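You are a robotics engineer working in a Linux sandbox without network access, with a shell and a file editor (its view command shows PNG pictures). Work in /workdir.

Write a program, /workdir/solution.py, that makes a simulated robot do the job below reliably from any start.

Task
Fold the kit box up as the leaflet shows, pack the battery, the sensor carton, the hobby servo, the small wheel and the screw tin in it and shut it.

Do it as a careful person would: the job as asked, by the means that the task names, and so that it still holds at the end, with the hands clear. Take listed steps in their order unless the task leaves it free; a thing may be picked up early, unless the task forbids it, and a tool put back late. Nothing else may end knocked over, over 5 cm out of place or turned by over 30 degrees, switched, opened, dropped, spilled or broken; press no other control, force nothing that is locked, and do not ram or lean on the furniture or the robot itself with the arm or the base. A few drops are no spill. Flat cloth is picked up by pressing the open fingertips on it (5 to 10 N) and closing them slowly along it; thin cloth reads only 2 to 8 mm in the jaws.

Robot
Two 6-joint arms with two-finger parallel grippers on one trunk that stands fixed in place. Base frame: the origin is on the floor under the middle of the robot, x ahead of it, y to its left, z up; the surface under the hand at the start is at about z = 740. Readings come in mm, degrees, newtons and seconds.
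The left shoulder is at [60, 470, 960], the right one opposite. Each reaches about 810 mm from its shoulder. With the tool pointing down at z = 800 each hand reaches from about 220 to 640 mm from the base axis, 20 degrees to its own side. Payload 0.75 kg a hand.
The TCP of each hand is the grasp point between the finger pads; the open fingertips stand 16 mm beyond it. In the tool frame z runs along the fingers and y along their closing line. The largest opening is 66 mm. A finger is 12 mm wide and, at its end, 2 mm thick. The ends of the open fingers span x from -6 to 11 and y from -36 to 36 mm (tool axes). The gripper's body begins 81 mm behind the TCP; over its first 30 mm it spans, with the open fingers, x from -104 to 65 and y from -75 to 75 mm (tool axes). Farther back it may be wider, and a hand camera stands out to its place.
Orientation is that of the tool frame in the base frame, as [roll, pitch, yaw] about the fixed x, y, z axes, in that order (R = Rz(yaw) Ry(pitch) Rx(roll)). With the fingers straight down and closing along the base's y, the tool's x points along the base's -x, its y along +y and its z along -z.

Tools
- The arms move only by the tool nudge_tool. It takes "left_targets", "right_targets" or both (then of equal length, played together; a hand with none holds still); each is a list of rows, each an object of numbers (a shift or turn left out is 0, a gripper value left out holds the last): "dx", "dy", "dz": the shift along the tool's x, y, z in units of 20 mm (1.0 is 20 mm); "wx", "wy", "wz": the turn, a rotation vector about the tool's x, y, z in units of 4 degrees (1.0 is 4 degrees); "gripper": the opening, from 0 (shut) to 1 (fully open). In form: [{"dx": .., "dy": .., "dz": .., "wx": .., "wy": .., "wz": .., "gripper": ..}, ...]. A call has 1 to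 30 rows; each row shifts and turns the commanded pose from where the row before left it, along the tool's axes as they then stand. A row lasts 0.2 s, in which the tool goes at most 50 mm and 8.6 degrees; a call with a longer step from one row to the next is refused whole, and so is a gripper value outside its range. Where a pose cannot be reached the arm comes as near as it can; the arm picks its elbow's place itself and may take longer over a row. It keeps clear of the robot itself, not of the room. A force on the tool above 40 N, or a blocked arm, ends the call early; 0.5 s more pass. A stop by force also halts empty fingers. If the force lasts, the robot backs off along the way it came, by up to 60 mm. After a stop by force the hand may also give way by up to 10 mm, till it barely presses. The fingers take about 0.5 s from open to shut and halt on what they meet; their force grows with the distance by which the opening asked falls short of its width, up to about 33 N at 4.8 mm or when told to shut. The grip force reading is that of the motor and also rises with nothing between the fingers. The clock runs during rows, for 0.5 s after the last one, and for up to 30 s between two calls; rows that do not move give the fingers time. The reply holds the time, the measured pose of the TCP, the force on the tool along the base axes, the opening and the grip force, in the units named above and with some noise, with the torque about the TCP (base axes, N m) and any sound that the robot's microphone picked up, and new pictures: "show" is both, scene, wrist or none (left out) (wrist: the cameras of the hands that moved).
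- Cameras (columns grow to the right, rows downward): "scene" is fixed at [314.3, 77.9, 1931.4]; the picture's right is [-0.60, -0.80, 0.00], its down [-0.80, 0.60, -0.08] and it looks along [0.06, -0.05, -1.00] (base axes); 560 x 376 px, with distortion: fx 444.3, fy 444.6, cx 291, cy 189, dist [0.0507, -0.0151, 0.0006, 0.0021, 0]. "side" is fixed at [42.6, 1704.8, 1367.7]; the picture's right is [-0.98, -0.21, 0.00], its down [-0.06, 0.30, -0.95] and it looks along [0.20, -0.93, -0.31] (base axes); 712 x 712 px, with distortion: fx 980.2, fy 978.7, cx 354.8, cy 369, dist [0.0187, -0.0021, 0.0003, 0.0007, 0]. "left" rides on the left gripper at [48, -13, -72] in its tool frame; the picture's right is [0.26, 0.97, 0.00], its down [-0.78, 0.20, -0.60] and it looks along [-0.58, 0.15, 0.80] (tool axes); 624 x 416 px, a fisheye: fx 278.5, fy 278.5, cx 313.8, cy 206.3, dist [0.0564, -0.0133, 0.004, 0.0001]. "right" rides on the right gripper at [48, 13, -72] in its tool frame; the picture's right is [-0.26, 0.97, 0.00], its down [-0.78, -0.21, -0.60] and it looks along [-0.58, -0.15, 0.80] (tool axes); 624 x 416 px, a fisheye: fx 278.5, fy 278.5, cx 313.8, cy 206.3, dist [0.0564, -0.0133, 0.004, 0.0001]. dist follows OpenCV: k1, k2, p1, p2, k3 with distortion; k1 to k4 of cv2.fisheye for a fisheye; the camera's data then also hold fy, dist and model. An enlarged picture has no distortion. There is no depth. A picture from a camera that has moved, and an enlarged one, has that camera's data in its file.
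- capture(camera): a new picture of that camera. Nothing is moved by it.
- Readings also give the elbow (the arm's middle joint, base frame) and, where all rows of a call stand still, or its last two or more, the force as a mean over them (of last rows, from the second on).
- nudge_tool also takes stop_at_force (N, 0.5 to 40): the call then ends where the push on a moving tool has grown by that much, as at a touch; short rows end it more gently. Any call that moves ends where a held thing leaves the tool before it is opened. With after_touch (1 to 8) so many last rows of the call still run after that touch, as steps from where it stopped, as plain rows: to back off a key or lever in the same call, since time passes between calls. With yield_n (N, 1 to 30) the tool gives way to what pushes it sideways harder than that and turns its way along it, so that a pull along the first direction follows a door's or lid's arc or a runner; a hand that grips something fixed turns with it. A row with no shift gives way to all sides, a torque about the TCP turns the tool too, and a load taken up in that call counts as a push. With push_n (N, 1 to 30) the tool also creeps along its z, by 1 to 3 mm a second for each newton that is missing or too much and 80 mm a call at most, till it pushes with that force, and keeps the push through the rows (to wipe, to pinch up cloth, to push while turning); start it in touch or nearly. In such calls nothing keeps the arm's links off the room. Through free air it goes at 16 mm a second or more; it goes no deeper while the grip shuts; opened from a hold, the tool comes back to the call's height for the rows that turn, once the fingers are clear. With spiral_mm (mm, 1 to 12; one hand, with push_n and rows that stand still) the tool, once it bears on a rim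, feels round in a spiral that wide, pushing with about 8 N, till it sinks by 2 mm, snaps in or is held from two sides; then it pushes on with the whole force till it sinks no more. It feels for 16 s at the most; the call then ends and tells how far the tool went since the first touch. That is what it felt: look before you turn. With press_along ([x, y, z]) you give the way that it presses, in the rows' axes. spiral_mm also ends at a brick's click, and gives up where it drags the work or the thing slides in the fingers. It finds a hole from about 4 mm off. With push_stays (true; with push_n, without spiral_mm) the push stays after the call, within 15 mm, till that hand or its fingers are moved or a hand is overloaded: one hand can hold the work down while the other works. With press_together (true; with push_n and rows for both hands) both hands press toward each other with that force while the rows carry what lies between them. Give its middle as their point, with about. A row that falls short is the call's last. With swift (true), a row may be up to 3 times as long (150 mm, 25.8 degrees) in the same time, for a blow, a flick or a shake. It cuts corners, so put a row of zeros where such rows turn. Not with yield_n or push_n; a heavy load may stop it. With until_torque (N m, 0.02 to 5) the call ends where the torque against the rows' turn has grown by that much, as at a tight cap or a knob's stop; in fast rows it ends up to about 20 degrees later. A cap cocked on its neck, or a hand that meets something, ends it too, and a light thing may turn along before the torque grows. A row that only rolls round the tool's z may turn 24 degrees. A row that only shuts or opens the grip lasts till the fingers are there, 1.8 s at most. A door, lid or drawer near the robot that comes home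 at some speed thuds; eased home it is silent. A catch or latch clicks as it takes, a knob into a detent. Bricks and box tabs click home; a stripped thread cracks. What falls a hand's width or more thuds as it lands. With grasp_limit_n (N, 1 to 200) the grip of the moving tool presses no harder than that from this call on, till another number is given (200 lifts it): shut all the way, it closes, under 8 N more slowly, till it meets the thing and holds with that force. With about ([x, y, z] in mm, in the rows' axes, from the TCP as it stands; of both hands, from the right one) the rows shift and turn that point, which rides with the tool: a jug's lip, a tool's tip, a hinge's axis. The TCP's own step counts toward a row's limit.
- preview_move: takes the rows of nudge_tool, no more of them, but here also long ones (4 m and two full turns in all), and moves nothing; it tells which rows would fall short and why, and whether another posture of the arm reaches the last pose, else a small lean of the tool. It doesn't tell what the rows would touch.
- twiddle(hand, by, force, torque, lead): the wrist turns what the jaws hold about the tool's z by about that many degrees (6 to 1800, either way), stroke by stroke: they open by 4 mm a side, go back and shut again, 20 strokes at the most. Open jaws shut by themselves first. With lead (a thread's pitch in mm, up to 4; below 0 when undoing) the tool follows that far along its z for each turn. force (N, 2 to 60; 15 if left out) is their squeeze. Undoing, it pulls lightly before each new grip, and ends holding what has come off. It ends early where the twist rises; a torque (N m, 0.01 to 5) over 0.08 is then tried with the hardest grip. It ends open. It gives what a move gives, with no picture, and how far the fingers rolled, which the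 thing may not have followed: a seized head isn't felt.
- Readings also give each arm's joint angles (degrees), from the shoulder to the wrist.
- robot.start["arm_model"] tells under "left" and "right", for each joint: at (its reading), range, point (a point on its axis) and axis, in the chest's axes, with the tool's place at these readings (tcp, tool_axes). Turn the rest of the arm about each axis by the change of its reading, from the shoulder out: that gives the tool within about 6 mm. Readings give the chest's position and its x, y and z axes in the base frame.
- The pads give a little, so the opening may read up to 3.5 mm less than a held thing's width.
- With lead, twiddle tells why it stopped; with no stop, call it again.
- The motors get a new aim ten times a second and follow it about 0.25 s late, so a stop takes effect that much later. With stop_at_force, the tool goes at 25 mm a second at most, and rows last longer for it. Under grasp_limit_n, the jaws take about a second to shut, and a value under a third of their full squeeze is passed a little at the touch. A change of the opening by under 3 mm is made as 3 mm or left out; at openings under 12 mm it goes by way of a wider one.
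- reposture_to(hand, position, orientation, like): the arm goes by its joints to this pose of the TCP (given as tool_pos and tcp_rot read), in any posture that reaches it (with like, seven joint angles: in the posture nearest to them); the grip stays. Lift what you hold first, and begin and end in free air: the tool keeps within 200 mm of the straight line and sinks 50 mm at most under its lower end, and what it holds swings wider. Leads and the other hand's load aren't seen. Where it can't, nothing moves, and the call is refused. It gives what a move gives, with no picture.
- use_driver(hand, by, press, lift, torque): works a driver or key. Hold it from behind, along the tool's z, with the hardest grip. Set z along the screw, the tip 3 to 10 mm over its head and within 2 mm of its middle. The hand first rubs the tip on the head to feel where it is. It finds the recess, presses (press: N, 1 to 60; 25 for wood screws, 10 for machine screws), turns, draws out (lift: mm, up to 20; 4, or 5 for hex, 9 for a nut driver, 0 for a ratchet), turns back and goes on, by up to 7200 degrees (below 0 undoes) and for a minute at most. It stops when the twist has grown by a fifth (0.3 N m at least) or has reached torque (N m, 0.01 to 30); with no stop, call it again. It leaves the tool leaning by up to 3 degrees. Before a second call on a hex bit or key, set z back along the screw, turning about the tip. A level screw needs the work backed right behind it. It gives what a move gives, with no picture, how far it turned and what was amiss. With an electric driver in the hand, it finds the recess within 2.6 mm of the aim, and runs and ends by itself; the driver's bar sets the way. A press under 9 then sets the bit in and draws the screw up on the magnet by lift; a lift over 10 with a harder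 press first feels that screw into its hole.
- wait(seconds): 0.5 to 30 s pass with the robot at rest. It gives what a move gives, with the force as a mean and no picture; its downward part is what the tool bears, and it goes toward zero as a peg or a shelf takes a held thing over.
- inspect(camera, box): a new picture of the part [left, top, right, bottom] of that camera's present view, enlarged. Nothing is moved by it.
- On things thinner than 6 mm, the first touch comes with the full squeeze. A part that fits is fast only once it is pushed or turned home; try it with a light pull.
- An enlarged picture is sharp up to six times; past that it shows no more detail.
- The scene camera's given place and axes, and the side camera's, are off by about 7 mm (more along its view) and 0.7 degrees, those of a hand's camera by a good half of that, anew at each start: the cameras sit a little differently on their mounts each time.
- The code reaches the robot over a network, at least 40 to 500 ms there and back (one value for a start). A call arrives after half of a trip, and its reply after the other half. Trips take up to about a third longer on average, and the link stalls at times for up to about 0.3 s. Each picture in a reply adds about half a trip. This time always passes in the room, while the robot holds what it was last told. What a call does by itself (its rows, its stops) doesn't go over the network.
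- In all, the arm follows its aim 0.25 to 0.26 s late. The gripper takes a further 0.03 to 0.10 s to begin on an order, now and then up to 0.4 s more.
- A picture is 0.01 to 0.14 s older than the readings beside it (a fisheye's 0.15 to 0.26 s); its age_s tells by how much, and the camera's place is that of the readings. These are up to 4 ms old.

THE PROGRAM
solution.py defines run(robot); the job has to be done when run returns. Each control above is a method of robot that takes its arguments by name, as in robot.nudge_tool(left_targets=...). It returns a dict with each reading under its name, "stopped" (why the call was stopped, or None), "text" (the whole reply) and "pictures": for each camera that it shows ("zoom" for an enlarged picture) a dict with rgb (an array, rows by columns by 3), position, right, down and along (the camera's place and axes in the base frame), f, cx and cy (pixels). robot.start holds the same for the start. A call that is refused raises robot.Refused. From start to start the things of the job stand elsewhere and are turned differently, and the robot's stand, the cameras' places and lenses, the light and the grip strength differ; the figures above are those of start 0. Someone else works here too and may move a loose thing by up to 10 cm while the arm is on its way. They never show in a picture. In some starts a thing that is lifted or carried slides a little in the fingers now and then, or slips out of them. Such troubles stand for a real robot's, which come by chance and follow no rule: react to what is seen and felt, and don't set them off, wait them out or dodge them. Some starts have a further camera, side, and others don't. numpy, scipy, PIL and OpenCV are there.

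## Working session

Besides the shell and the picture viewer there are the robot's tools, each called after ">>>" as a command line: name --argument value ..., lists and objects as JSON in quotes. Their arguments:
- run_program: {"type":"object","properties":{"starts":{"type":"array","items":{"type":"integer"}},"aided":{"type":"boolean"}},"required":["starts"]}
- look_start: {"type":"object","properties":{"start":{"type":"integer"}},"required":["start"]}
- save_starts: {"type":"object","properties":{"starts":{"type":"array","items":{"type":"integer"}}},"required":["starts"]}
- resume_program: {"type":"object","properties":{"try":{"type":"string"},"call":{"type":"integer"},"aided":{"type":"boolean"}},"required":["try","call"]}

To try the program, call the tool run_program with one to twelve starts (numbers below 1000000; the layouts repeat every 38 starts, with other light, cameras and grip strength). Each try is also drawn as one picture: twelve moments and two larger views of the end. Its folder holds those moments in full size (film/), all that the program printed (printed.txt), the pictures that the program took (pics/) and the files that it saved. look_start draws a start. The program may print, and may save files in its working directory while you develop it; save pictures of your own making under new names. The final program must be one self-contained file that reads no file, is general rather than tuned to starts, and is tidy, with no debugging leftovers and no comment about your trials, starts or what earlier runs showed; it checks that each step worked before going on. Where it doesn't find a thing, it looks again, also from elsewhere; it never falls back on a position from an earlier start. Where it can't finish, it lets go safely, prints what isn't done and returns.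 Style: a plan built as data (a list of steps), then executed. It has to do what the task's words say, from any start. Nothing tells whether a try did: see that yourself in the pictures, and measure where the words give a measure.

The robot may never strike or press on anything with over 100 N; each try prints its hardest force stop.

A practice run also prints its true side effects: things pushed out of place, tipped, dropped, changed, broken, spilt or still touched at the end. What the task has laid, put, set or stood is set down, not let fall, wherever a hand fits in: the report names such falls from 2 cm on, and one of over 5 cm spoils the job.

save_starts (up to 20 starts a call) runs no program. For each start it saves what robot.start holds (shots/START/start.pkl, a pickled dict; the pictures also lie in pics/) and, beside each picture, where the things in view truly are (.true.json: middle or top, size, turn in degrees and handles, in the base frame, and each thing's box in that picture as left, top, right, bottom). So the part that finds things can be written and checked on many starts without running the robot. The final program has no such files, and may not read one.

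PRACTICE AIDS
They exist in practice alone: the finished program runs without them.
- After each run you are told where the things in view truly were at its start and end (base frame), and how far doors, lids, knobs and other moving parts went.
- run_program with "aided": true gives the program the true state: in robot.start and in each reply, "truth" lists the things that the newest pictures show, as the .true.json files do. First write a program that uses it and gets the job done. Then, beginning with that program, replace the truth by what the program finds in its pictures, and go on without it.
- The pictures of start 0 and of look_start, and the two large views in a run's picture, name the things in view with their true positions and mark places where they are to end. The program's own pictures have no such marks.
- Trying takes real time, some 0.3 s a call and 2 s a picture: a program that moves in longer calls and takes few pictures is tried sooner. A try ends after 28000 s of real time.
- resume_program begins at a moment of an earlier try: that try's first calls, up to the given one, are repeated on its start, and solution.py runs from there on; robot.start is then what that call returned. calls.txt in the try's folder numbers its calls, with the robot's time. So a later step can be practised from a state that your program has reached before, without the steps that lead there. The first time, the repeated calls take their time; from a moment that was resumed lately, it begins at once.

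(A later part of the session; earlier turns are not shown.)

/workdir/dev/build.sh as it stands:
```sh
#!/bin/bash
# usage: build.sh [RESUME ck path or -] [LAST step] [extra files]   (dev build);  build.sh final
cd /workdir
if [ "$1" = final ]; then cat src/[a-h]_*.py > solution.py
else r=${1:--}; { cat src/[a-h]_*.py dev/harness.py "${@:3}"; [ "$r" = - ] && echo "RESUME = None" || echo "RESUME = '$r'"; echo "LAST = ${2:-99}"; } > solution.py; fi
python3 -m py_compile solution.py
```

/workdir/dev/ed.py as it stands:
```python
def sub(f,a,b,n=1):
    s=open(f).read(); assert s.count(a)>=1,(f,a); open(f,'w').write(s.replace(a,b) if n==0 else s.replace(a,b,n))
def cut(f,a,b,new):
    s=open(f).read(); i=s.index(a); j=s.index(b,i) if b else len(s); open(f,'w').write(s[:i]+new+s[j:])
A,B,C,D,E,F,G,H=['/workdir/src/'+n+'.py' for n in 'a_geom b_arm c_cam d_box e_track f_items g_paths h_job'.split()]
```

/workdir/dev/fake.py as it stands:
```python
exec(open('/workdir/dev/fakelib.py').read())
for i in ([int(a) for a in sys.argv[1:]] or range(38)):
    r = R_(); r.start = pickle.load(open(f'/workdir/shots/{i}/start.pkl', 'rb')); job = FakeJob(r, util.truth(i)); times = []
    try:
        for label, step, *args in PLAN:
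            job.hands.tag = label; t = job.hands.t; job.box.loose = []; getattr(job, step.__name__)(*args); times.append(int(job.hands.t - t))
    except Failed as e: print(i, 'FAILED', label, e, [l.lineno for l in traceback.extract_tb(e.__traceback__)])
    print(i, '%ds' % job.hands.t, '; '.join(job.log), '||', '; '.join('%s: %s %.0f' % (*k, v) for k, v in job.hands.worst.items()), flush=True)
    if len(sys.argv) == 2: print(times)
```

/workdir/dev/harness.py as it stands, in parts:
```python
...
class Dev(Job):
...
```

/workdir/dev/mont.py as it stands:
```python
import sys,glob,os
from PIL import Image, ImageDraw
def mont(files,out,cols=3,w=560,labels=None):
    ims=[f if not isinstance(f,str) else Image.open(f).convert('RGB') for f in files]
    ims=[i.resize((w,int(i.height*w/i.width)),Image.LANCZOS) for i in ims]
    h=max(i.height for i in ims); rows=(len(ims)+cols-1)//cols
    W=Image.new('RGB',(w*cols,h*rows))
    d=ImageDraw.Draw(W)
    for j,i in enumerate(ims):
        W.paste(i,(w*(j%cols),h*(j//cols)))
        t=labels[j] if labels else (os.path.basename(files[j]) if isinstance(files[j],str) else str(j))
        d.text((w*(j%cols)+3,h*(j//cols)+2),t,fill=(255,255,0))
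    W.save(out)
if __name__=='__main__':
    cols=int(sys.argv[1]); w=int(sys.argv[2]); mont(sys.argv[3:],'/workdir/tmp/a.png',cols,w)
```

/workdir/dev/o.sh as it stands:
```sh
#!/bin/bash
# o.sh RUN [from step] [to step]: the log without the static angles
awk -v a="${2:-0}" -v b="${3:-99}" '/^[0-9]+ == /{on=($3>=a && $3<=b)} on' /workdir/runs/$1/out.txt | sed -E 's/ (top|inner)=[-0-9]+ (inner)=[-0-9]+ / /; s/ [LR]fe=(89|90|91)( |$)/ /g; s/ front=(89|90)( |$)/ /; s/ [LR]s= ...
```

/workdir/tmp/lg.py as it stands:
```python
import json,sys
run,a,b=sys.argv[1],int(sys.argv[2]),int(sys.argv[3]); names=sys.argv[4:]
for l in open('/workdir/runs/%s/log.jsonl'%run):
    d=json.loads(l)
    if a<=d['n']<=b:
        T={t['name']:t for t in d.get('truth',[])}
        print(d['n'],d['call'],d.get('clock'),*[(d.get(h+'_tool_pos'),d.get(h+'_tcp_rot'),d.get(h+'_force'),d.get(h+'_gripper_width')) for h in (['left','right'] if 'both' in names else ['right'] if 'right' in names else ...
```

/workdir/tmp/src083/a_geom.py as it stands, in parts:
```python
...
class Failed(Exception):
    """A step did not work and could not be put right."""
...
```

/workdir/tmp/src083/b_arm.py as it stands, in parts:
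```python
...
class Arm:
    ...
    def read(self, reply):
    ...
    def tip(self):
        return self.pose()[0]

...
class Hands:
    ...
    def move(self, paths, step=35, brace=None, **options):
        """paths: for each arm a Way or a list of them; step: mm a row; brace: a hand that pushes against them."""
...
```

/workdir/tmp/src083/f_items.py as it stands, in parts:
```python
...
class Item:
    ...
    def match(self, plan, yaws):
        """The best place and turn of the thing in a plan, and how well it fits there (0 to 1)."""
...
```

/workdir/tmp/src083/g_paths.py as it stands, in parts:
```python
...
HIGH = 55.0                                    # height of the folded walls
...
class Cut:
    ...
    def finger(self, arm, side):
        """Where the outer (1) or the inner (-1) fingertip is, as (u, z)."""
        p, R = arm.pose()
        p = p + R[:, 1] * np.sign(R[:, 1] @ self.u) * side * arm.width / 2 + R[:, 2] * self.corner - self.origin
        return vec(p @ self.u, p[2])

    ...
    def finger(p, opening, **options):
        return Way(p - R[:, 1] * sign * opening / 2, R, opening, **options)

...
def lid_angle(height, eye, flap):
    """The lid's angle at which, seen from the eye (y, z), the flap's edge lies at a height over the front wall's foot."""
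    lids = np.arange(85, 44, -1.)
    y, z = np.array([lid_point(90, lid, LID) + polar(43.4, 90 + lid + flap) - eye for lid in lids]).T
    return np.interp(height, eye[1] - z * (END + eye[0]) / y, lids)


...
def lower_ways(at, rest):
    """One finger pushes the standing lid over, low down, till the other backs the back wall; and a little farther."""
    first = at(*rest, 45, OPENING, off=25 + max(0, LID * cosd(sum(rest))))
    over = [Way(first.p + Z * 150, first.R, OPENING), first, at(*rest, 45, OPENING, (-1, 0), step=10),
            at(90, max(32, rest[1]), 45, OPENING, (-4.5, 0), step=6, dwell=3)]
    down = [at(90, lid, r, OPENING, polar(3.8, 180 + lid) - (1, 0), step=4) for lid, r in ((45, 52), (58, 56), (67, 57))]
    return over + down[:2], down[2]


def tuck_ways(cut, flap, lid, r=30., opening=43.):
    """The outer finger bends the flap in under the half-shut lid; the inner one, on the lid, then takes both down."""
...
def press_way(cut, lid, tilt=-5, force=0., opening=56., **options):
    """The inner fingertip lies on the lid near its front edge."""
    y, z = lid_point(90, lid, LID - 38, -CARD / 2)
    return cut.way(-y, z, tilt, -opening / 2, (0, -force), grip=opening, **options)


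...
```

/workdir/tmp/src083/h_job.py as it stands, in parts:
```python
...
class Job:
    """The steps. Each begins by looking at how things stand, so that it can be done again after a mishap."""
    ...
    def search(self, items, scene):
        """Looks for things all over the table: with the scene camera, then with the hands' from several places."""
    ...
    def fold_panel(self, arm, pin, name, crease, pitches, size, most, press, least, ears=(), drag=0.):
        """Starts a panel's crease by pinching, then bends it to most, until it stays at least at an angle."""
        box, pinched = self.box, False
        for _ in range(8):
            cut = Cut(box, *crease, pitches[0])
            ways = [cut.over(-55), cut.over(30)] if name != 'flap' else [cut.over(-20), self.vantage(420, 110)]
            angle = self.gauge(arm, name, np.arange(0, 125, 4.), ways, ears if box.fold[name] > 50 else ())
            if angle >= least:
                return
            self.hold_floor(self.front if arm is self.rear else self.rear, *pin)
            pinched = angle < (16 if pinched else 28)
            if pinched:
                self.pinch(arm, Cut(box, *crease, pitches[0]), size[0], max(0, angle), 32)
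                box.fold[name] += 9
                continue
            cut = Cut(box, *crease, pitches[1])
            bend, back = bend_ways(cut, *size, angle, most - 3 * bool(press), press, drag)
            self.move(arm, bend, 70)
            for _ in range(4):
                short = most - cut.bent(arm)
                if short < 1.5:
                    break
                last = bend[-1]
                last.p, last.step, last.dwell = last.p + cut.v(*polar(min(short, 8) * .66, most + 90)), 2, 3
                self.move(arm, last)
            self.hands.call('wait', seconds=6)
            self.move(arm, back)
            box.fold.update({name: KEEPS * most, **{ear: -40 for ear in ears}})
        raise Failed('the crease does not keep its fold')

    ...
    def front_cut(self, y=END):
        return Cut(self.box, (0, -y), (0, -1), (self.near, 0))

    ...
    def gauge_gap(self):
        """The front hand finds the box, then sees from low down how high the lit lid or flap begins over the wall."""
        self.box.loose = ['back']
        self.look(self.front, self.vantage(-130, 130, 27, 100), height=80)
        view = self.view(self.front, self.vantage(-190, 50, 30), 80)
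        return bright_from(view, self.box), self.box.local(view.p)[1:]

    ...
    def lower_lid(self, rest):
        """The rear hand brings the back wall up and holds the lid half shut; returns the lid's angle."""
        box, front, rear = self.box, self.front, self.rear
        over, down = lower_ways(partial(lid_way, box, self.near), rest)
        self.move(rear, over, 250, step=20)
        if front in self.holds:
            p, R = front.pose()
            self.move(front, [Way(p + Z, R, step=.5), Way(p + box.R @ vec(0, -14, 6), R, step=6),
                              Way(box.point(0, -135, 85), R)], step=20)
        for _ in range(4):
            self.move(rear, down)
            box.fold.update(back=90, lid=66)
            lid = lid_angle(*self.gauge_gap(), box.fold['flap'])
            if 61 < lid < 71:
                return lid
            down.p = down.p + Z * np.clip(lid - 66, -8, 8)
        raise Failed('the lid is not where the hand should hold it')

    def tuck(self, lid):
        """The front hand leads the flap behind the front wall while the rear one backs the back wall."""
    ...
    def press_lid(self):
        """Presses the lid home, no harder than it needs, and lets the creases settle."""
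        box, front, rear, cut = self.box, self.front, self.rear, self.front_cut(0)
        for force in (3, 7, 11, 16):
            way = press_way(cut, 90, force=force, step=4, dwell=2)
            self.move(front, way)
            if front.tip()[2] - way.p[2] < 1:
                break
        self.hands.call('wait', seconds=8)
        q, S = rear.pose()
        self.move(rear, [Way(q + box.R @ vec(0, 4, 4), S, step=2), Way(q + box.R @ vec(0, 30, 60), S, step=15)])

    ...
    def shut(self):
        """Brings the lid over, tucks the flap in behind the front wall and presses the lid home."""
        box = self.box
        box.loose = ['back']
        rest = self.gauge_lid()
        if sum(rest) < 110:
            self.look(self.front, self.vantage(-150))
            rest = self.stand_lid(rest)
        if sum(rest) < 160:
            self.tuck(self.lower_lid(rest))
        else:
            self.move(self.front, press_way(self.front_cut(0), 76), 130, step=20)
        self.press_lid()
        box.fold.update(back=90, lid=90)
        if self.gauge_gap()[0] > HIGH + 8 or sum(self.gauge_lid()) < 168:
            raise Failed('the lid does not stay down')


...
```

View /workdir/tmp/a.png

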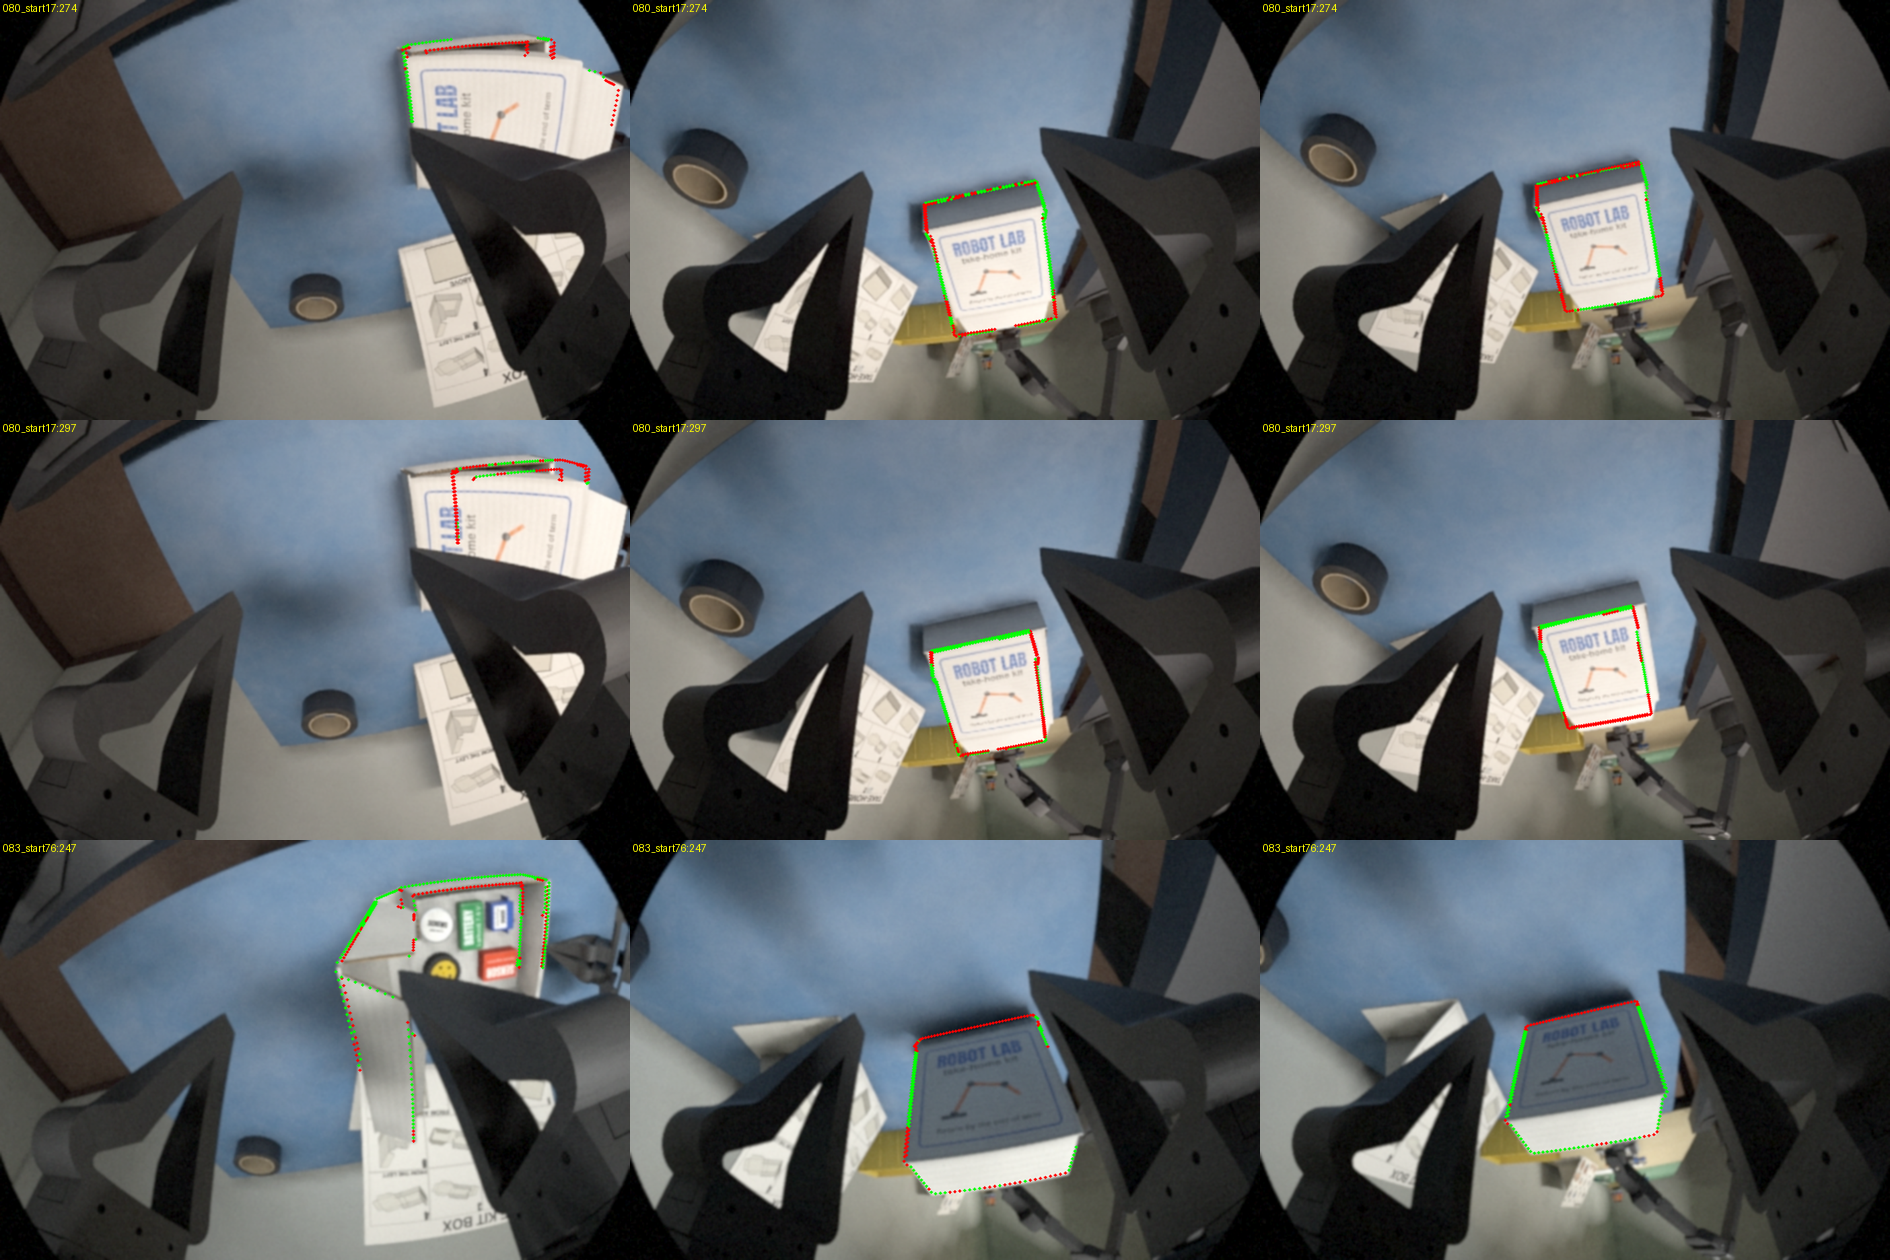

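```bash
cd /workdir && ls runs/083_start92 | grep -E "p29|o29|p3"; python3 tmp/lg.py 083_start92 294 300 both; python3 dev/mont.py 2 800 runs/083_start92/p299_trouble.jpg runs/083_start92/o295.jpg runs/083_start92/o296.jpg; ls runs/083_start92/film | head -20
```

```text
o290.jpg
o295.jpg
o296.jpg
p299_trouble.jpg
p318_trouble.jpg
294 nudge_tool 1039.4 ([408.8, 71.7, 812.8], [-149.2, 0.7, -179.3], [-2.2, 4.0, 2.9], 62.7) ([408.3, -159.4, 831.9], [179.0, -34.0, 90.7], [2.6, 1.4, -2.0], 0.0)  
295 nudge_tool 1043.4 ([409.0, 71.0, 813.0], [-149.2, 0.8, -179.3], [-2.1, 3.0, 1.8], 62.7) ([312.8, -148.6, 882.3], [153.1, 2.1, -178.1], [2.5, 1.9, -1.1], 66.0)  
296 nudge_tool 1048.0 ([409.3, 70.5, 812.8], [-149.2, 0.8, -179.3], [-2.4, 2.9, 2.2], 62.7) ([410.2, -211.6, 803.5], [-177.3, 28.7, -87.5], [2.2, 0.1, 1.3], 66.0)  
297 nudge_tool 1053.4 ([409.3, 70.1, 812.7], [-149.1, 0.8, -179.3], [-1.2, 2.7, 1.9], 62.7) ([413.5, -100.5, 856.5], [149.4, 2.2, -178.8], [-1.7, -2.7, 1.6], 43.2)  
298 nudge_tool 1058.6 ([412.5, 72.0, 808.6], [-149.0, 0.6, -178.5], [-2.3, 11.1, 7.1], 63.4) ([421.9, -89.7, 834.3], [148.4, 3.5, -179.6], [-6.1, -20.8, 26.6], 44.2)  
299 inspect None (None, None, None, None) (None, None, None, None)  
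300 nudge_tool 1061.8 ([411.3, 70.9, 836.6], [-149.3, 0.8, -178.4], [-0.3, -0.4, -0.1], 66.0) ([404.2, -76.6, 817.9], [149.1, 2.3, -178.0], [-0.3, 0.2, 0.7], 42.6) stopped in row 9 (right hand): the held thing left the tool; the commanded pose is now the measured one 
00_0s.png
01_37s.png
02_76s.png
03_131s.png
04_200s.png
05_289s.png
06_366s.png
07_519s.png
08_708s.png
09_876s.png
10_1030s.png
11_1133s.png
```

View /workdir/tmp/a.png

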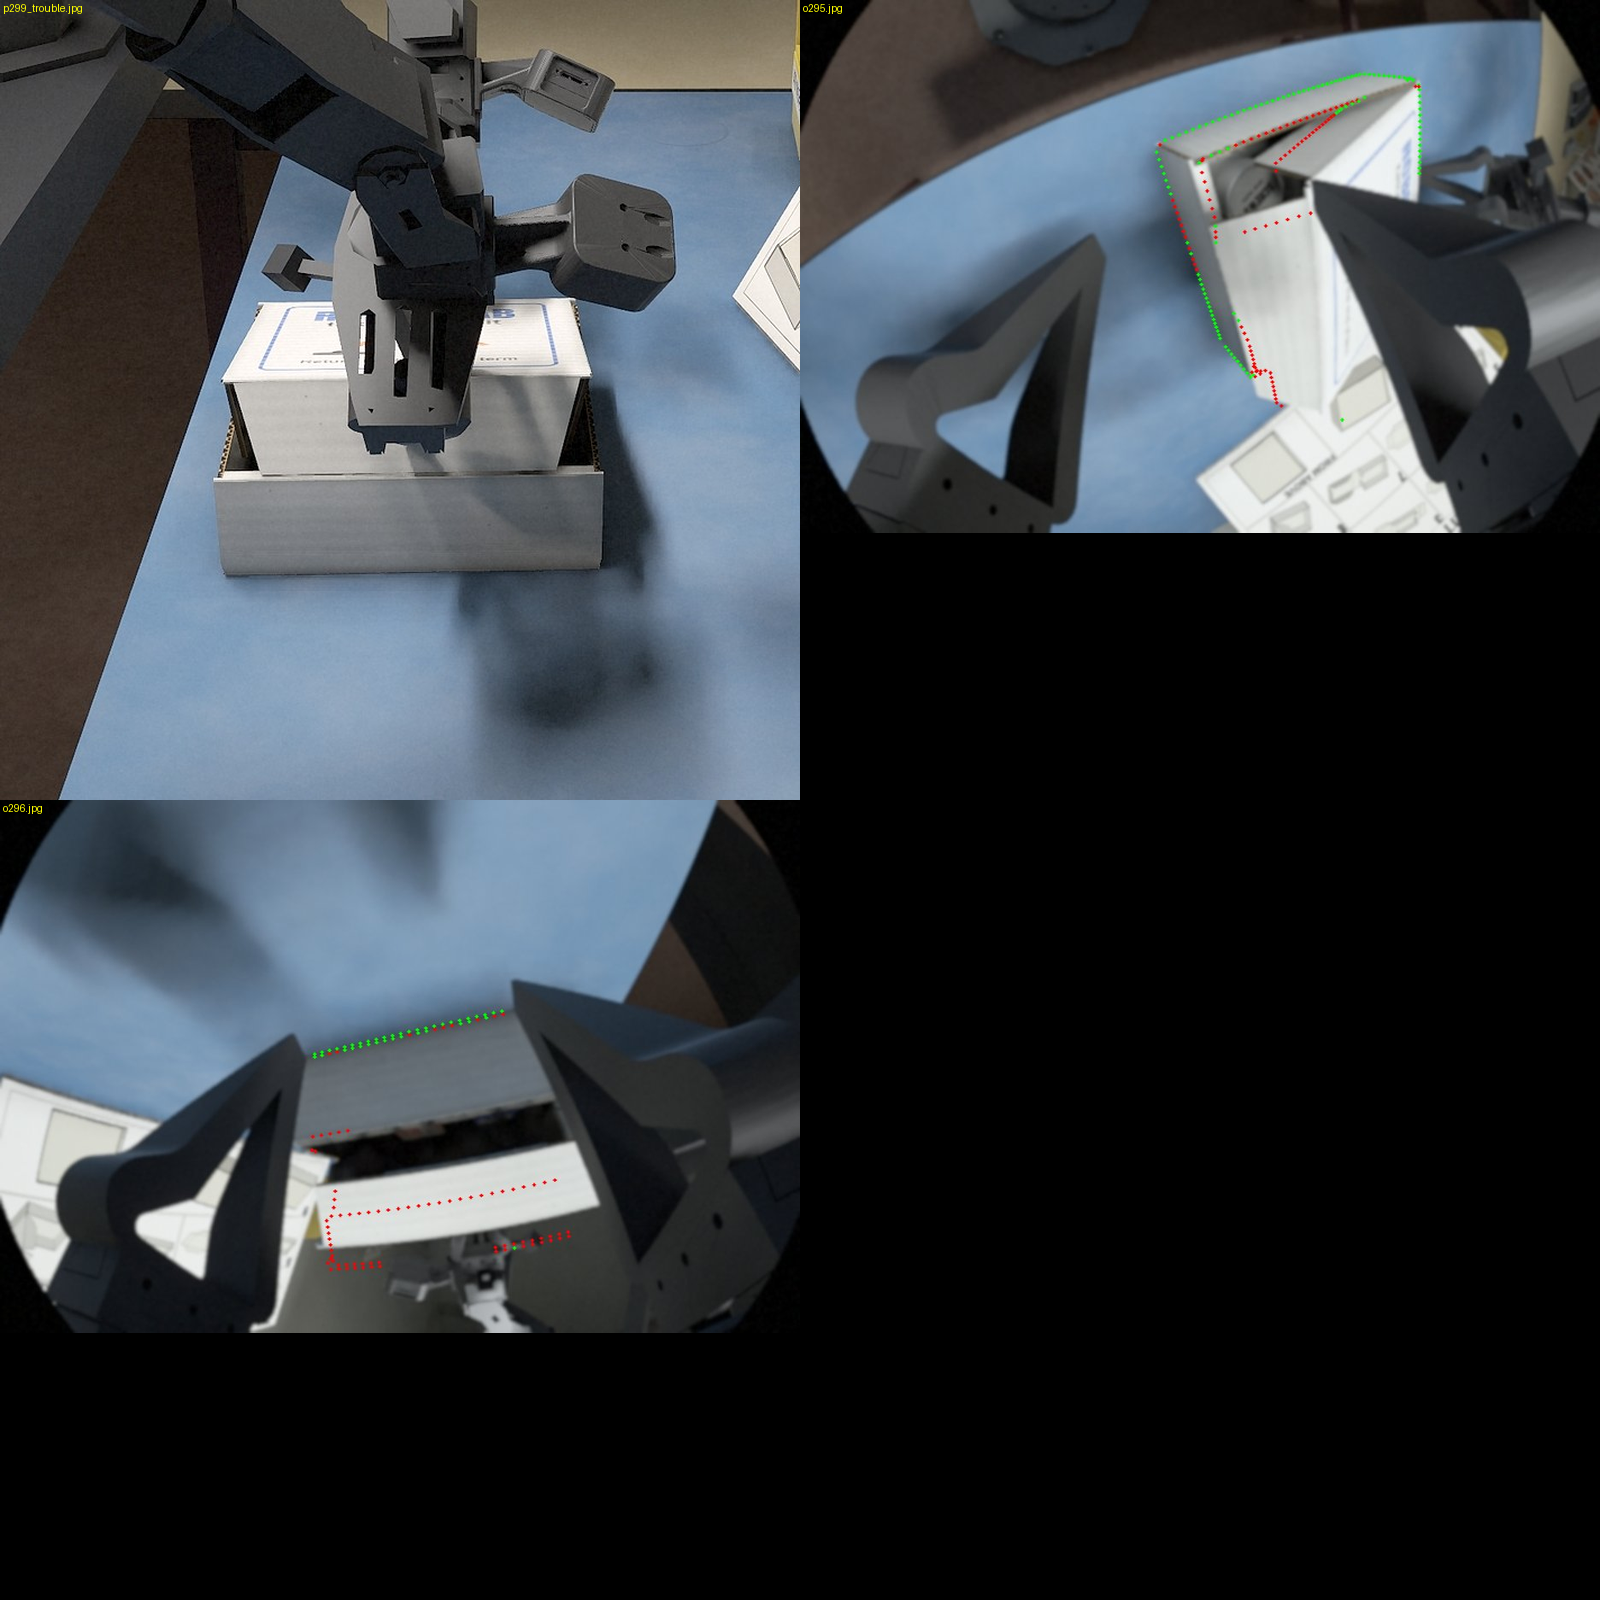

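```bash
cd /workdir && python3 - <<'E'
exec(open('/workdir/dev/ed.py').read())
sub(H,'''            box.fold.update(back=90, lid=66)
            lid = lid_angle(*self.gauge_gap(), box.fold['flap'])
            if 61 < lid < 71:
                return lid
            down.p = down.p + Z * np.clip(lid - 66, -8, 8)''','''            box.fold.update(back=90, lid=64)
            lid = lid_angle(*self.gauge_gap(), box.fold['flap'])
            if 60 < lid < 67.5:
                return lid
            down.p = down.p + Z * np.clip(lid - 64, -8, 8)''')
sub(G,"((45, 52), (58, 56), (67, 57))","((45, 52), (57, 56), (65, 57))")
sub(H,'''        for force in (3, 7, 11, 16):
            way = press_way(cut, 90, force=force, step=4, dwell=2)
            self.move(front, way)
            if front.tip()[2] - way.p[2] < 1:''','''        for force in (5, 10, 15):
            way = press_way(cut, 91, force=force, step=4, dwell=2)
            self.move(front, way)
            if front.tip()[2] < way.p[2]:''')
sub(H,"self.gauge_gap()[0] > HIGH + 8","self.gauge_gap()[0] > HIGH + 10")
E
dev/o.sh 083_start92 11 12 | cut -c1-200; echo; dev/o.sh 083_start93 3 4 | cut -c1-200 | head -12; echo; dev/o.sh 083_start84 12 13 | cut -c1-200;  echo; dev/o.sh 083_start77 12 13 | cut -c1-200
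```

```text
122 == 11 fold up the near wing t=446
123 look l [392.4 -50. -1.7] err [-6.6 4. -0.7] share 0.78/1 | 
124 miss [-2.2 -3.1 0.2] l [-3 250 151] F[1 -1 -1] w66 | r [-2 -34 5] F[-2 -3 14] w0
125 miss [-4.3 3.6 -0.6] l [-4 285 3] F[-1 2 15] w0 | r [-2 -33 5] F[-1 -2 15] w0
127 look l [399. -132.8 -0.4] err [-5. 1.2 -0.4] share 0.86/1 | 
128,129 look l [399.3 -132.9 -0.1] err [-4.7 1.1 -0.1] share 0.95/2 s63 Lw=1(0) | lid=1 Ls=91 Lbe=94
130 miss [-5. -2.1 -1.4] l [-118 303 105] F[2 -2 -1] w66 | r [39 166 4] F[-3 -4 24] w0
131 miss [-4. 2.2 -1.4] l [-112 284 1] F[-1 2 26] w59 | r [39 166 3] F[-3 -5 22] w0
133 miss [-2.5 -0.5 -0.2] l [-111 282 46] F[2 -2 -2] w59 | r [39 166 4] F[0 -1 21] w0
134,135 look l [397.1 -134.3 -0.2] err [-4.9 1.7 -0.2] share 0.84/2 s61 Lw=15(14) | Rbe=87 Lbe=94 Lw=14
136 miss [-4.1 2.5 -0.1] l [-112 285 3] F[-3 4 29] w59 | r [41 167 4] F[3 3 18] w0
138 miss [-4. -0.2 0.4] l [-112 282 46] F[2 -2 -1] w59 | r [41 167 4] F[0 0 24] w0
139,140 look l [397.5 -134.4 -0.2] err [-4.5 1.6 -0.2] share 0.83/2 s61 Lw=22(22) | Rbe=87 Lbe=94 Lw=22
142 miss [-20.1 -4.9 -3.7] l [-47 277 14] F[-9 3 15] w66 | r [41 168 4] F[1 1 21] w0
143 miss [-25.2 -3.3 -9.5] l [-50 279 3] F[-11 3 8] w66 | r [43 167 4] F[1 0 21] w0
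144 miss [-26.3 -3.2 -4.5] l [-49 279 3] F[-17 9 20] w66 | r [43 166 3] F[0 -1 20] w0
145 TROUBLE stopped in row 17 (left hand): the force on the tool passed its limit at 40 N (the readings are from after the stop); the commanded pose is now the measured one ['fold_wing', 'fold_panel',
145 at l [-47 278 3] F[-20 14 30] w66 | r [45 165 4] F[2 1 21] w0
146 peek trouble Rbe=87 Lbe=94 Lw=87
151 found again [397.5 -134.4 -0.2]
152,153 look l [391.5 -132.3 -4.4] err [-4.5 1.7 -0.4] share 0.91/18 s34 Lw=65(66) | Rbe=87 Lbe=94 Lw=66
154 miss [0.3 -2.7 -1.3] l [-134 292 103] F[2 -2 -1] w66 | r [44 166 4] F[-4 -7 28] w0
155 miss [-4.6 -0.6 -4.4] l [-31 282 13] F[-1 0 6] w66 | r [44 166 4] F[-1 -1 23] w0
158,159 look l [392.5 -131.5 -4.2] err [-4.5 1.5 -0.2] share 0.83/2 s73 Lw=98(97) | Rbe=87 Lbe=94 Lw=97
159 == 12 fold up the far wing t=572
160 look l [394.2 -131.8 -4. ] err [-2.8 1.2 0. ] share 0.74/1 | 
161 miss [-0.7 -1.4 1. ] l [0 250 151] F[-2 1 0] w66 | r [-1 -32 5] F[-3 -4 19] w0
162 miss [-0.1 3.1 0.4] l [0 285 4] F[-2 2 18] w0 | r [0 -32 5] F[-2 -1 18] w0
164 look l [392. -132.7 -3.8] err [-5. 1.3 -0.8] share 0.79/9 | 
165 miss [-1.5 -0.9 0.8] l [-10 242 150] F[-2 2 0] w66 | r [-1 -31 5] F[-4 -4 20] w0
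166 miss [-1.5 2.8 0.4] l [-1 284 4] F[-4 2 17] w0 | r [-1 -31 5] F[-2 -3 18] w0
168 look l [395.7 -135.1 -2.5] err [-5.3 1.9 -0.5] share 0.76/9 | 
169,170 look l [396.3 -134.4 -2.6] err [-4.7 2.6 -0.6] share 0.79/2 s66 Rw=1(0) | Ls=91 Lbe=94
171 miss [-2.8 -1.6 -1.3] l [117 305 105] F[-3 1 1] w66 | r [-47 167 4] F[-5 -8 29] w0
172 miss [-1.2 1.3 -0.7] l [107 283 1] F[4 -2 25] w58 | r [-47 167 4] F[-3 -6 26] w0
173 miss [1. -0.3 -0.6] l [109 282 45] F[-3 2 0] w60 | r [-47 167 4] F[-4 -6 26] w0
174,175 look l [396.9 -133.8 -2.5] err [-4.1 3.2 -0.5] share 0.75/2 s65 Rw=4(3) | Rbe=87 Rw=3 Lbe=94 Lw=97
176 miss [-0.9 0.3 0.1] l [107 282 2] F[1 0 26] w60 | r [-47 167 4] F[-1 -2 22] w0
177 miss [0.3 0.7 -0.4] l [109 283 45] F[-4 2 1] w60 | r [-47 167 4] F[-1 -2 25] w0
178,179 look l [397.9 -133. -2. ] err [-4.1 3. -1. ] share 0.71/2 s65 Rw=18(18) | Rbe=87 Rw=18 Lbe=94 Lw=97
181 miss [8. 4.2 -0.5] l [35 287 17] F[7 -3 10] w66 | r [-48 169 4] F[-2 -3 25] w0
182 miss [8.5 4.9 0.3] l [33 287 13] F[9 -4 9] w66 | r [-48 169 4] F[-3 -5 25] w0
185,186 look l [408.7 -127. 2.3] err [-4.3 2. -0.7] share 0.75/18 s60 Rw=91(91) | Rbe=87 Rw=91 Lbe=94 Lw=97
187 miss [-0.8 1.7 -6.5] l [26 284 11] F[3 -3 6] w66 | r [-46 167 4] F[-2 -4 23] w0
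190,191 look l [409.1 -126.2 2.3] err [-3.9 2.8 -0.7] share 0.76/2 s66 Rw=103(103) | Rbe=87 Rw=103 Lbe=94 Lw=97

48 == 3 fold up the near side t=147
49,50 look l [397.8 68.2 181.3] err [0.8 5.2 0.3] share 0.77/2 s54 Rs=3(0) | Ls=95 Lbe=-42
51 miss [-0.5 3.5 -1.2] l [120 -68 104] F[-2 2 -1] w66 | r [-33 51 3] F[3 5 25] w0
52 TROUBLE stopped in row 14 (left hand): the force on the tool passed its limit at 42 N (the readings are from after the stop); the commanded pose is now the measured one ['fold_side', 'fold_panel', 
52 at l [117 -51 5] F[4 -4 10] w66 | r [-33 51 3] F[3 4 4] w0
53 peek trouble Ls=95 Lbe=-42
58 found again [397.8 68.2 181.3]
59,60 look l [397.6 67. 181.2] err [-0.4 4. 0.2] share 0.90/2 s62 Rs=2(0) | Ls=95 Lfe=-42
61 miss [1.8 3.3 -1.2] l [122 -72 104] F[-1 2 0] w66 | r [-30 51 3] F[5 6 25] w0
62 miss [1. -0.4 1.4] l [117 -51 4] F[2 -2 26] w66 | r [-30 51 3] F[3 3 23] w0
64 miss [0.7 0.9 -0.3] l [117 -49 46] F[-1 4 -1] w66 | r [-30 51 3] F[-2 -1 25] w0
65,66 look l [398.1 66.9 181.4] err [0.1 3.9 0.4] share 0.90/2 s65 Rs=15(14) | Rs=14 Ls=95 Lbe=-42

135 == 12 fold up the far wing t=490
136,137 look r [403.2 130.1 180.7] err [-1.8 2.1 0.7] share 0.71/2 s61 Lw=-0(0) | Rbe=92 Rw=97 Lbe=89
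138 miss [4.1 2. -0.3] l [48 170 5] F[2 -3 22] w0 | r [-117 301 102] F[3 2 -1] w66
139 miss [0.8 0.3 -1. ] l [48 170 4] F[0 0 21] w0 | r [-107 282 1] F[1 2 35] w59
140 miss [-0.6 -0. -1.4] l [48 172 4] F[3 -6 28] w0 | r [-109 282 44] F[3 3 0] w60
141,142 look r [405.1 127.1 180.1] err [-2.9 1.1 0.1] share 0.79/2 s62 Lw=16(16) | Rbe=92 Rw=97 Lbe=89 Lw=16
144 miss [-12. 6. -0.5] l [50 172 4] F[0 1 22] w0 | r [-39 288 17] F[-9 -1 10] w66
145 miss [-12.1 15.7 -7.8] l [51 173 5] F[3 -4 22] w0 | r [-37 298 5] F[-8 1 4] w66
146 miss [-13.7 15.9 -3.1] l [51 173 5] F[2 -5 24] w0 | r [-37 298 5] F[-8 1 2] w66
147 miss [-15.6 15.9 1.7] l [51 173 4] F[4 -8 26] w0 | r [-37 298 5] F[-6 3 7] w66
148 miss [-18.2 15.7 6.5] l [51 174 4] F[2 -6 23] w0 | r [-37 298 4] F[1 9 29] w65
151,152 look r [423. 114.6 172.3] err [-3. 1.6 0.3] share 0.80/18 s50 Lw=56(57) | Rbe=92 Rw=96 Lbe=89 Lw=57
153 miss [0.2 0.6 -6.7] l [47 170 4] F[3 -5 26] w0 | r [-26 283 11] F[-3 -3 8] w66
156,157 look r [423.2 113.6 172.4] err [-2.8 0.6 0.4] share 0.80/2 s72 Lw=103(102) | Rbe=92 Rw=96 Lbe=89 Lw=102
157 == 13 fold up the flap t=570
158 look r [422.7 115.5 172.2] err [-3.3 2.5 0.2] share 0.69/1 | 
159 miss [2.3 -1. 0.5] l [2 -31 5] F[3 -4 18] w0 | r [-1 254 146] F[-3 -3 0] w66
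160 miss [0.4 0.9 1.1] l [2 -31 5] F[2 -2 15] w0 | r [0 283 4] F[2 3 19] w0
162 look r [406.6 139. 178.8] err [-3.4 4. 0.8] share 0.65/9 | 
163,164 look r [406.7 136.3 178.6] err [-3.3 1.3 0.6] share 0.92/2 s90 flap=2(0) | Rbe=92 Rw=96 
165 miss [3.1 0.2 -0.7] l [3 167 4] F[4 -7 24] w0 | r [0 418 107] F[0 -1 0] w66
166 miss [1.1 -0.4 0.5] l [3 167 4] F[4 -6 23] w0 | r [1 353 2] F[-2 1 25] w59
168 miss [-0.1 0.2 -2.3] l [3 167 4] F[4 -6 25] w0 | r [0 353 43] F[-2 -2 -3] w58
169,170 look r [407.2 135.9 178.7] err [-1.8 0.9 -0.3] share 0.86/2 s84 flap=17(15) | flap=15 Rbe=92 Rw=96 Lbe=88 Lw=102
172 miss [0.7 -1.8 -0.8] l [3 167 4] F[0 -4 22] w0 | r [1 288 31] F[2 6 2] w66
175,176 look r [406.1 135.4 178.9] err [-2.9 0.4 -0.1] share 0.73/2 s60 flap=68(66) | flap=66 Rbe=92 Rw=96 Lbe=88 Lw=102

160 == 12 fold up the far wing t=575
161 look r [399.2 132.7 181.2] err [-0.8 -1.3 -0.8] share 0.79/1 | 
162 miss [0.1 -4.5 0.8] l [0 -35 5] F[2 -3 15] w0 | r [3 248 151] F[2 2 0] w66
163 miss [3.5 1.7 0.1] l [0 -35 5] F[0 -2 12] w0 | r [4 283 3] F[1 2 14] w0
165 look r [364.8 140.7 180.7] err [-3.2 1.7 -0.3] share 0.73/1 | 
166,167 look r [365.3 138.3 180.8] err [-2.7 -0.7 -0.2] share 0.93/2 s66 Lw=1(0) | Rbe=93 
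168 miss [3.2 -3. -1.8] l [47 165 3] F[2 -6 27] w0 | r [-114 300 107] F[3 3 0] w66
169 miss [4.6 1.4 -1.2] l [47 165 3] F[3 -4 22] w0 | r [-104 283 1] F[1 1 29] w59
171 miss [0.8 0.5 0.4] l [47 165 3] F[-2 3 23] w0 | r [-107 283 46] F[3 3 0] w59
172,173 look r [364.2 138.2 181. ] err [-2.8 -1.8 -0. ] share 0.74/2 s64 Lw=2(0) | Rbe=93 Rw=98 Lbe=91
174 miss [1.9 0.3 0.3] l [46 165 3] F[-4 6 15] w0 | r [-106 282 2] F[-3 -2 28] w59
175 miss [-0.4 0.8 1.5] l [47 165 3] F[-2 5 20] w0 | r [-109 283 47] F[3 2 2] w59
176,177 look r [365.6 137.8 180.3] err [-2.4 -1.2 -0.7] share 0.75/2 s64 Lw=17(16) | Rbe=93 Rw=98 Lbe=91 Lw=16
179 miss [-9.6 4.2 0.6] l [49 165 3] F[-1 3 23] w0 | r [-36 287 18] F[-8 -3 10] w66
180 miss [-11.7 12. -3.5] l [50 166 3] F[0 0 24] w0 | r [-36 294 9] F[-9 0 7] w66
183,184 look r [379.3 129.3 173.4] err [-3.7 -1.7 -0.6] share 0.81/18 s46 Lw=58(58) | Rbe=93 Rw=98 Lbe=91 Lw=58
185 miss [2.4 2. -5.1] l [46 164 3] F[-2 1 21] w0 | r [-24 284 13] F[-4 -4 4] w66
188,189 look r [380.3 128.9 173.1] err [-3.7 -2.1 0.1] share 0.76/2 s80 Lw=102(102) | Rbe=93 Rw=98 Lbe=91 Lw=102
189 == 13 fold up the flap t=675
190 look r [379.9 129.8 173. ] err [-4.1 -1.2 -0. ] share 0.79/1 | 
191 miss [2.9 -2.1 0.9] l [3 -33 5] F[3 -1 13] w0 | r [1 252 147] F[-1 -3 0] w66
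192 miss [2. 2. 1.2] l [3 -33 5] F[1 0 12] w0 | r [2 284 4] F[3 4 19] w0
194 look r [398. 145.7 178.3] err [-3. 0.7 -0.7] share 0.79/1 | 
195,196 look r [397.4 143.1 178.1] err [-2.6 -1.9 -0.9] share 0.89/2 s87 flap=2(0) | Rbe=92 Rw=98 
197 miss [3.8 -2.3 -1.1] l [4 164 4] F[3 -5 27] w0 | r [1 418 108] F[1 0 -1] w66
198 miss [2. 1.3 0.4] l [4 164 4] F[0 -1 20] w0 | r [2 354 2] F[0 2 26] w58
200 miss [0.5 0.9 -1.2] l [4 163 4] F[-1 3 20] w0 | r [1 354 44] F[-2 -1 -2] w58
201,202 look r [396.6 144.2 178.3] err [-2.4 -1.8 -0.7] share 0.82/2 s66 flap=16(15) | flap=15 Rbe=92 Rw=98 Lbe=91 Lw=102
204 miss [0.9 -2.9 0.6] l [4 164 3] F[-1 -3 22] w0 | r [1 287 32] F[1 5 2] w66
207,208 look r [396. 143.3 178.5] err [-3. -2.7 -0.5] share 0.75/2 s54 flap=69(67) | flap=67 Rbe=92 Rw=98 Lbe=91 Lw=102
```

```bash
cd /workdir && python3 - <<'E'
import re,glob,numpy as np
from collections import defaultdict
out=defaultdict(list)
for f in sorted(glob.glob('runs/08[03]_*/out.txt')):
    step=None; seq=[]
    for l in open(f):
        m=re.match(r'\d+ == (\d+)',l)
        if m: step=int(m[1])
        if step in (2,3,11,12):
            if 'miss' in l:
                for x,y,z,w in re.findall(r'[lr] \[(-?\d+) (-?\d+) (-?\d+)\] F\[.*?\] w(\d+)',l):
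                    x,y,z,w=map(int,(x,y,z,w))
                    if w>=64 and z<45 and abs(x)<70:
                        u=abs(x)+33-(91.6 if step<4 else 87); seq.append((round(np.hypot(u,z-2.3)),round(np.degrees(np.arctan2(z-3.7,u+1.5)))+3))
            m=re.search(r's\d+ \w+=(-?\d+)\(',l)
            if m and seq: out[step].append((seq,int(m[1]))); seq=[]
for s,v in out.items():
    print(s,'; '.join(' '.join('%d@%d'%q for q in a)+'>%d'%b for a,b in sorted(v)))
E
```

```text
(no output)
```

```bash
cd /workdir && python3 - <<'E'
import re,glob,numpy as np
from collections import defaultdict
out=defaultdict(list)
for f in sorted(glob.glob('runs/08[03]_*/out.txt')):
    step=None; seq=[]
    for l in open(f):
        l=re.sub(r'\[ +','[',re.sub(' +',' ',l))
        m=re.match(r'\d+ == (\d+)',l)
        if m: step=int(m[1])
        if step in (2,3,11,12):
            if 'miss' in l:
                for x,y,z,w in re.findall(r'[lr] \[(-?\d+) (-?\d+) (-?\d+)\] F\[.*?\] w(\d+)',l):
                    x,y,z,w=map(int,(x,y,z,w))
                    if w>=64 and z<45 and abs(x)<70:
                        u=abs(x)+33-(91.6 if step<4 else 87); seq.append((round(np.hypot(u,z-2.3)),round(np.degrees(np.arctan2(z-3.7,u+1.5)))+3))
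            m=re.search(r's\d+ \w+=(-?\d+)\(',l)
            if m and seq: out[step].append((seq,int(m[1]))); seq=[]
for s,v in out.items():
    print(s,'; '.join(' '.join('%d@%d'%q for q in a)+'>%d'%b for a,b in sorted(v)))
E
```

```text
2 37@141 37@147 36@158>95; 37@145 37@149 36@151>93; 38@141 38@149 38@158>96; 38@142 38@148 37@152>95; 38@142 38@148 37@155>95; 39@142 38@149 39@159>94; 39@142 39@150 39@153>95; 39@143 37@149 38@150 38@154>95; 39@143 38@147 38@158>95; 39@143 38@149 38@153>95; 39@143 38@149 38@160>95; 39@143 38@149 39@151>94; 39@143 38@149 39@151 38@153>95; 39@143 39@150 39@151>94; 39@144 39@150 39@152>94; 39@144 39@150 39@159>95; 39@144 39@150 39@159>95; 39@144 39@150 40@154>95; 40@141 39@150 39@160>96; 40@141 40@149 39@160>95; 40@143 39@150 40@154>95; 40@143 40@149 39@159>95; 40@143 40@149 40@156>94; 40@143 41@149 40@159>95
3 33@144 33@155>94; 34@145 34@154>94; 35@148 34@157>95; 35@148 35@155>94; 36@146 35@158>94; 36@149 36@156>94; 37@147 36@155>94; 37@147 36@156>95; 37@147 36@158>95; 37@147 37@153>94; 38@148 37@159>94; 38@148 37@159>95; 38@148 37@159>95; 38@148 38@158>95; 38@148 38@160>95; 38@149 38@158>94; 38@149 38@158>95; 38@149 38@158>95; 39@148 38@158>95; 39@148 39@157>94; 39@148 39@157>94; 40@147 39@159>95; 40@149 39@159>95; 40@149 40@157>95
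11 14@121 4@-161 5@-166>65; 19@150 19@165>101; 19@153 19@150 19@168>104; 20@145 20@166>101; 23@148 23@166>101; 23@156>95; 23@160>98; 24@158>94; 24@159>94; 24@161>97; 24@161>97; 25@151 25@164>101; 25@153 24@161>98; 25@156>94; 25@160>95; 25@160>98; 26@152 25@162>97; 26@152 25@162>98; 26@155 25@160>95; 26@157>94; 27@158>96; 27@161>98; 28@157>93; 28@157>95; 28@157>95; 28@157>96; 28@159>99
12 21@138 17@178 17@178 17@178 17@182>56; 23@133 18@139 14@173>64; 23@140 19@172>57; 24@142 19@165>58; 24@146 24@158>91; 27@143 25@147 25@170>103; 27@143 29@165>97; 27@153 28@164>97; 28@157>93; 29@156>93; 29@158>94; 29@158>96; 29@160>98; 29@161>97; 29@168>103; 29@168>103; 30@159>94; 30@162>97; 31@162>97; 31@162>102; 31@164>102; 31@164>102; 31@166>103; 32@161>96; 32@165>98; 32@165>102; 32@165>102; 32@167>102; 32@169>103; 33@161>97; 33@170>102; 34@166>100
```

```bash
cd /workdir && python3 - <<'E'
exec(open('/workdir/dev/ed.py').read())
sub(H,"if short < 1.5:","if short < 1.5 or np.hypot(*cut.finger(arm, 1)) < size[0] - 26:")
E
cat > dev/x12.py <<'E'
_n=[0]
def _tuck(s, lid):
    _n[0]+=1
    box, front, rear, cut = s.box, s.front, s.rear, s.front_cut(0)
    if _n[0]==1: raise Failed('TEST 1')
    if _n[0]==2:
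        near, bend = tuck_ways(cut, box.fold['flap'], lid)
        s.move(front, near, step=15); s.move(front, bend[:5], brace=rear); raise Failed('TEST 2')
    Job.tuck(s, lid)
Dev.tuck=_tuck
E
dev/build.sh 080_start17/ck_232.pkl 99 dev/x12.py; cat dev/fakeall.sh; timeout 100 python3 dev/fake.py 0 16 2>&1 | tail -5
```

```text
cd /workdir; (python3 dev/fake.py $(seq 0 2 37) > tmp/f0.txt & python3 dev/fake.py $(seq 1 2 37) > tmp/f1.txt; wait); grep -h FAILED tmp/f[01].txt | cut -c1-200; cat tmp/f[01].txt | grep -v FAILED | sed 's/.*|| //' | tr ';' '\n' | sed 's/^ //' | sort | uniq -c; echo moves $(cat tmp/f[01].txt | grep -o -- '->' | wc -l)
0 FAILED shut the lid the lid is not where the hand should hold it [6, 728, 681]
0 837s x 398 398 edge 220; S; S; S || fold up the far side: gap 13; fold down the inner wall: gap 10; fold up the far wing: gap 14
16 FAILED shut the lid the lid is not where the hand should hold it [6, 728, 681]
16 874s x 398 398 edge 270; battery [458 367]->[460 400]; S; S; S; RAKE; carton [593 356]->[530 400]; [530 400] || fold up the far side: gap 13; fold down the inner wall: gap 10; fold up the far wing: gap 14
```

```bash
cd /workdir && grep -n "gauge_gap" -A3 dev/fakelib.py
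```

```text
49:    def gauge_gap(s):
50-        s.look(s.front, s.vantage(-130, 130, 27, 100), height=80); s.view(s.front, s.vantage(-190, 50, 30), 80)
51-        return 91 if s.box.fold['lid'] < 80 else 55, vec(-268, 106)
52-    def survey(s):
```

```bash
cd /workdir && sed -i 's/return 91 if s.box.fold/return 104 if s.box.fold/' dev/fakelib.py && timeout 100 python3 dev/fake.py 0 16 2>&1 | tail -5 | cut -c1-200
```

```text
0 854s x 398 398 edge 220; S; S; S || fold up the far side: gap 13; fold down the inner wall: gap 10; fold up the far wing: gap 14
16 890s x 398 398 edge 270; battery [458 367]->[460 400]; S; S; S; RAKE; carton [593 356]->[530 400]; [530 400] || fold up the far side: gap 13; fold down the inner wall: gap 10; fold up the far wing:
```

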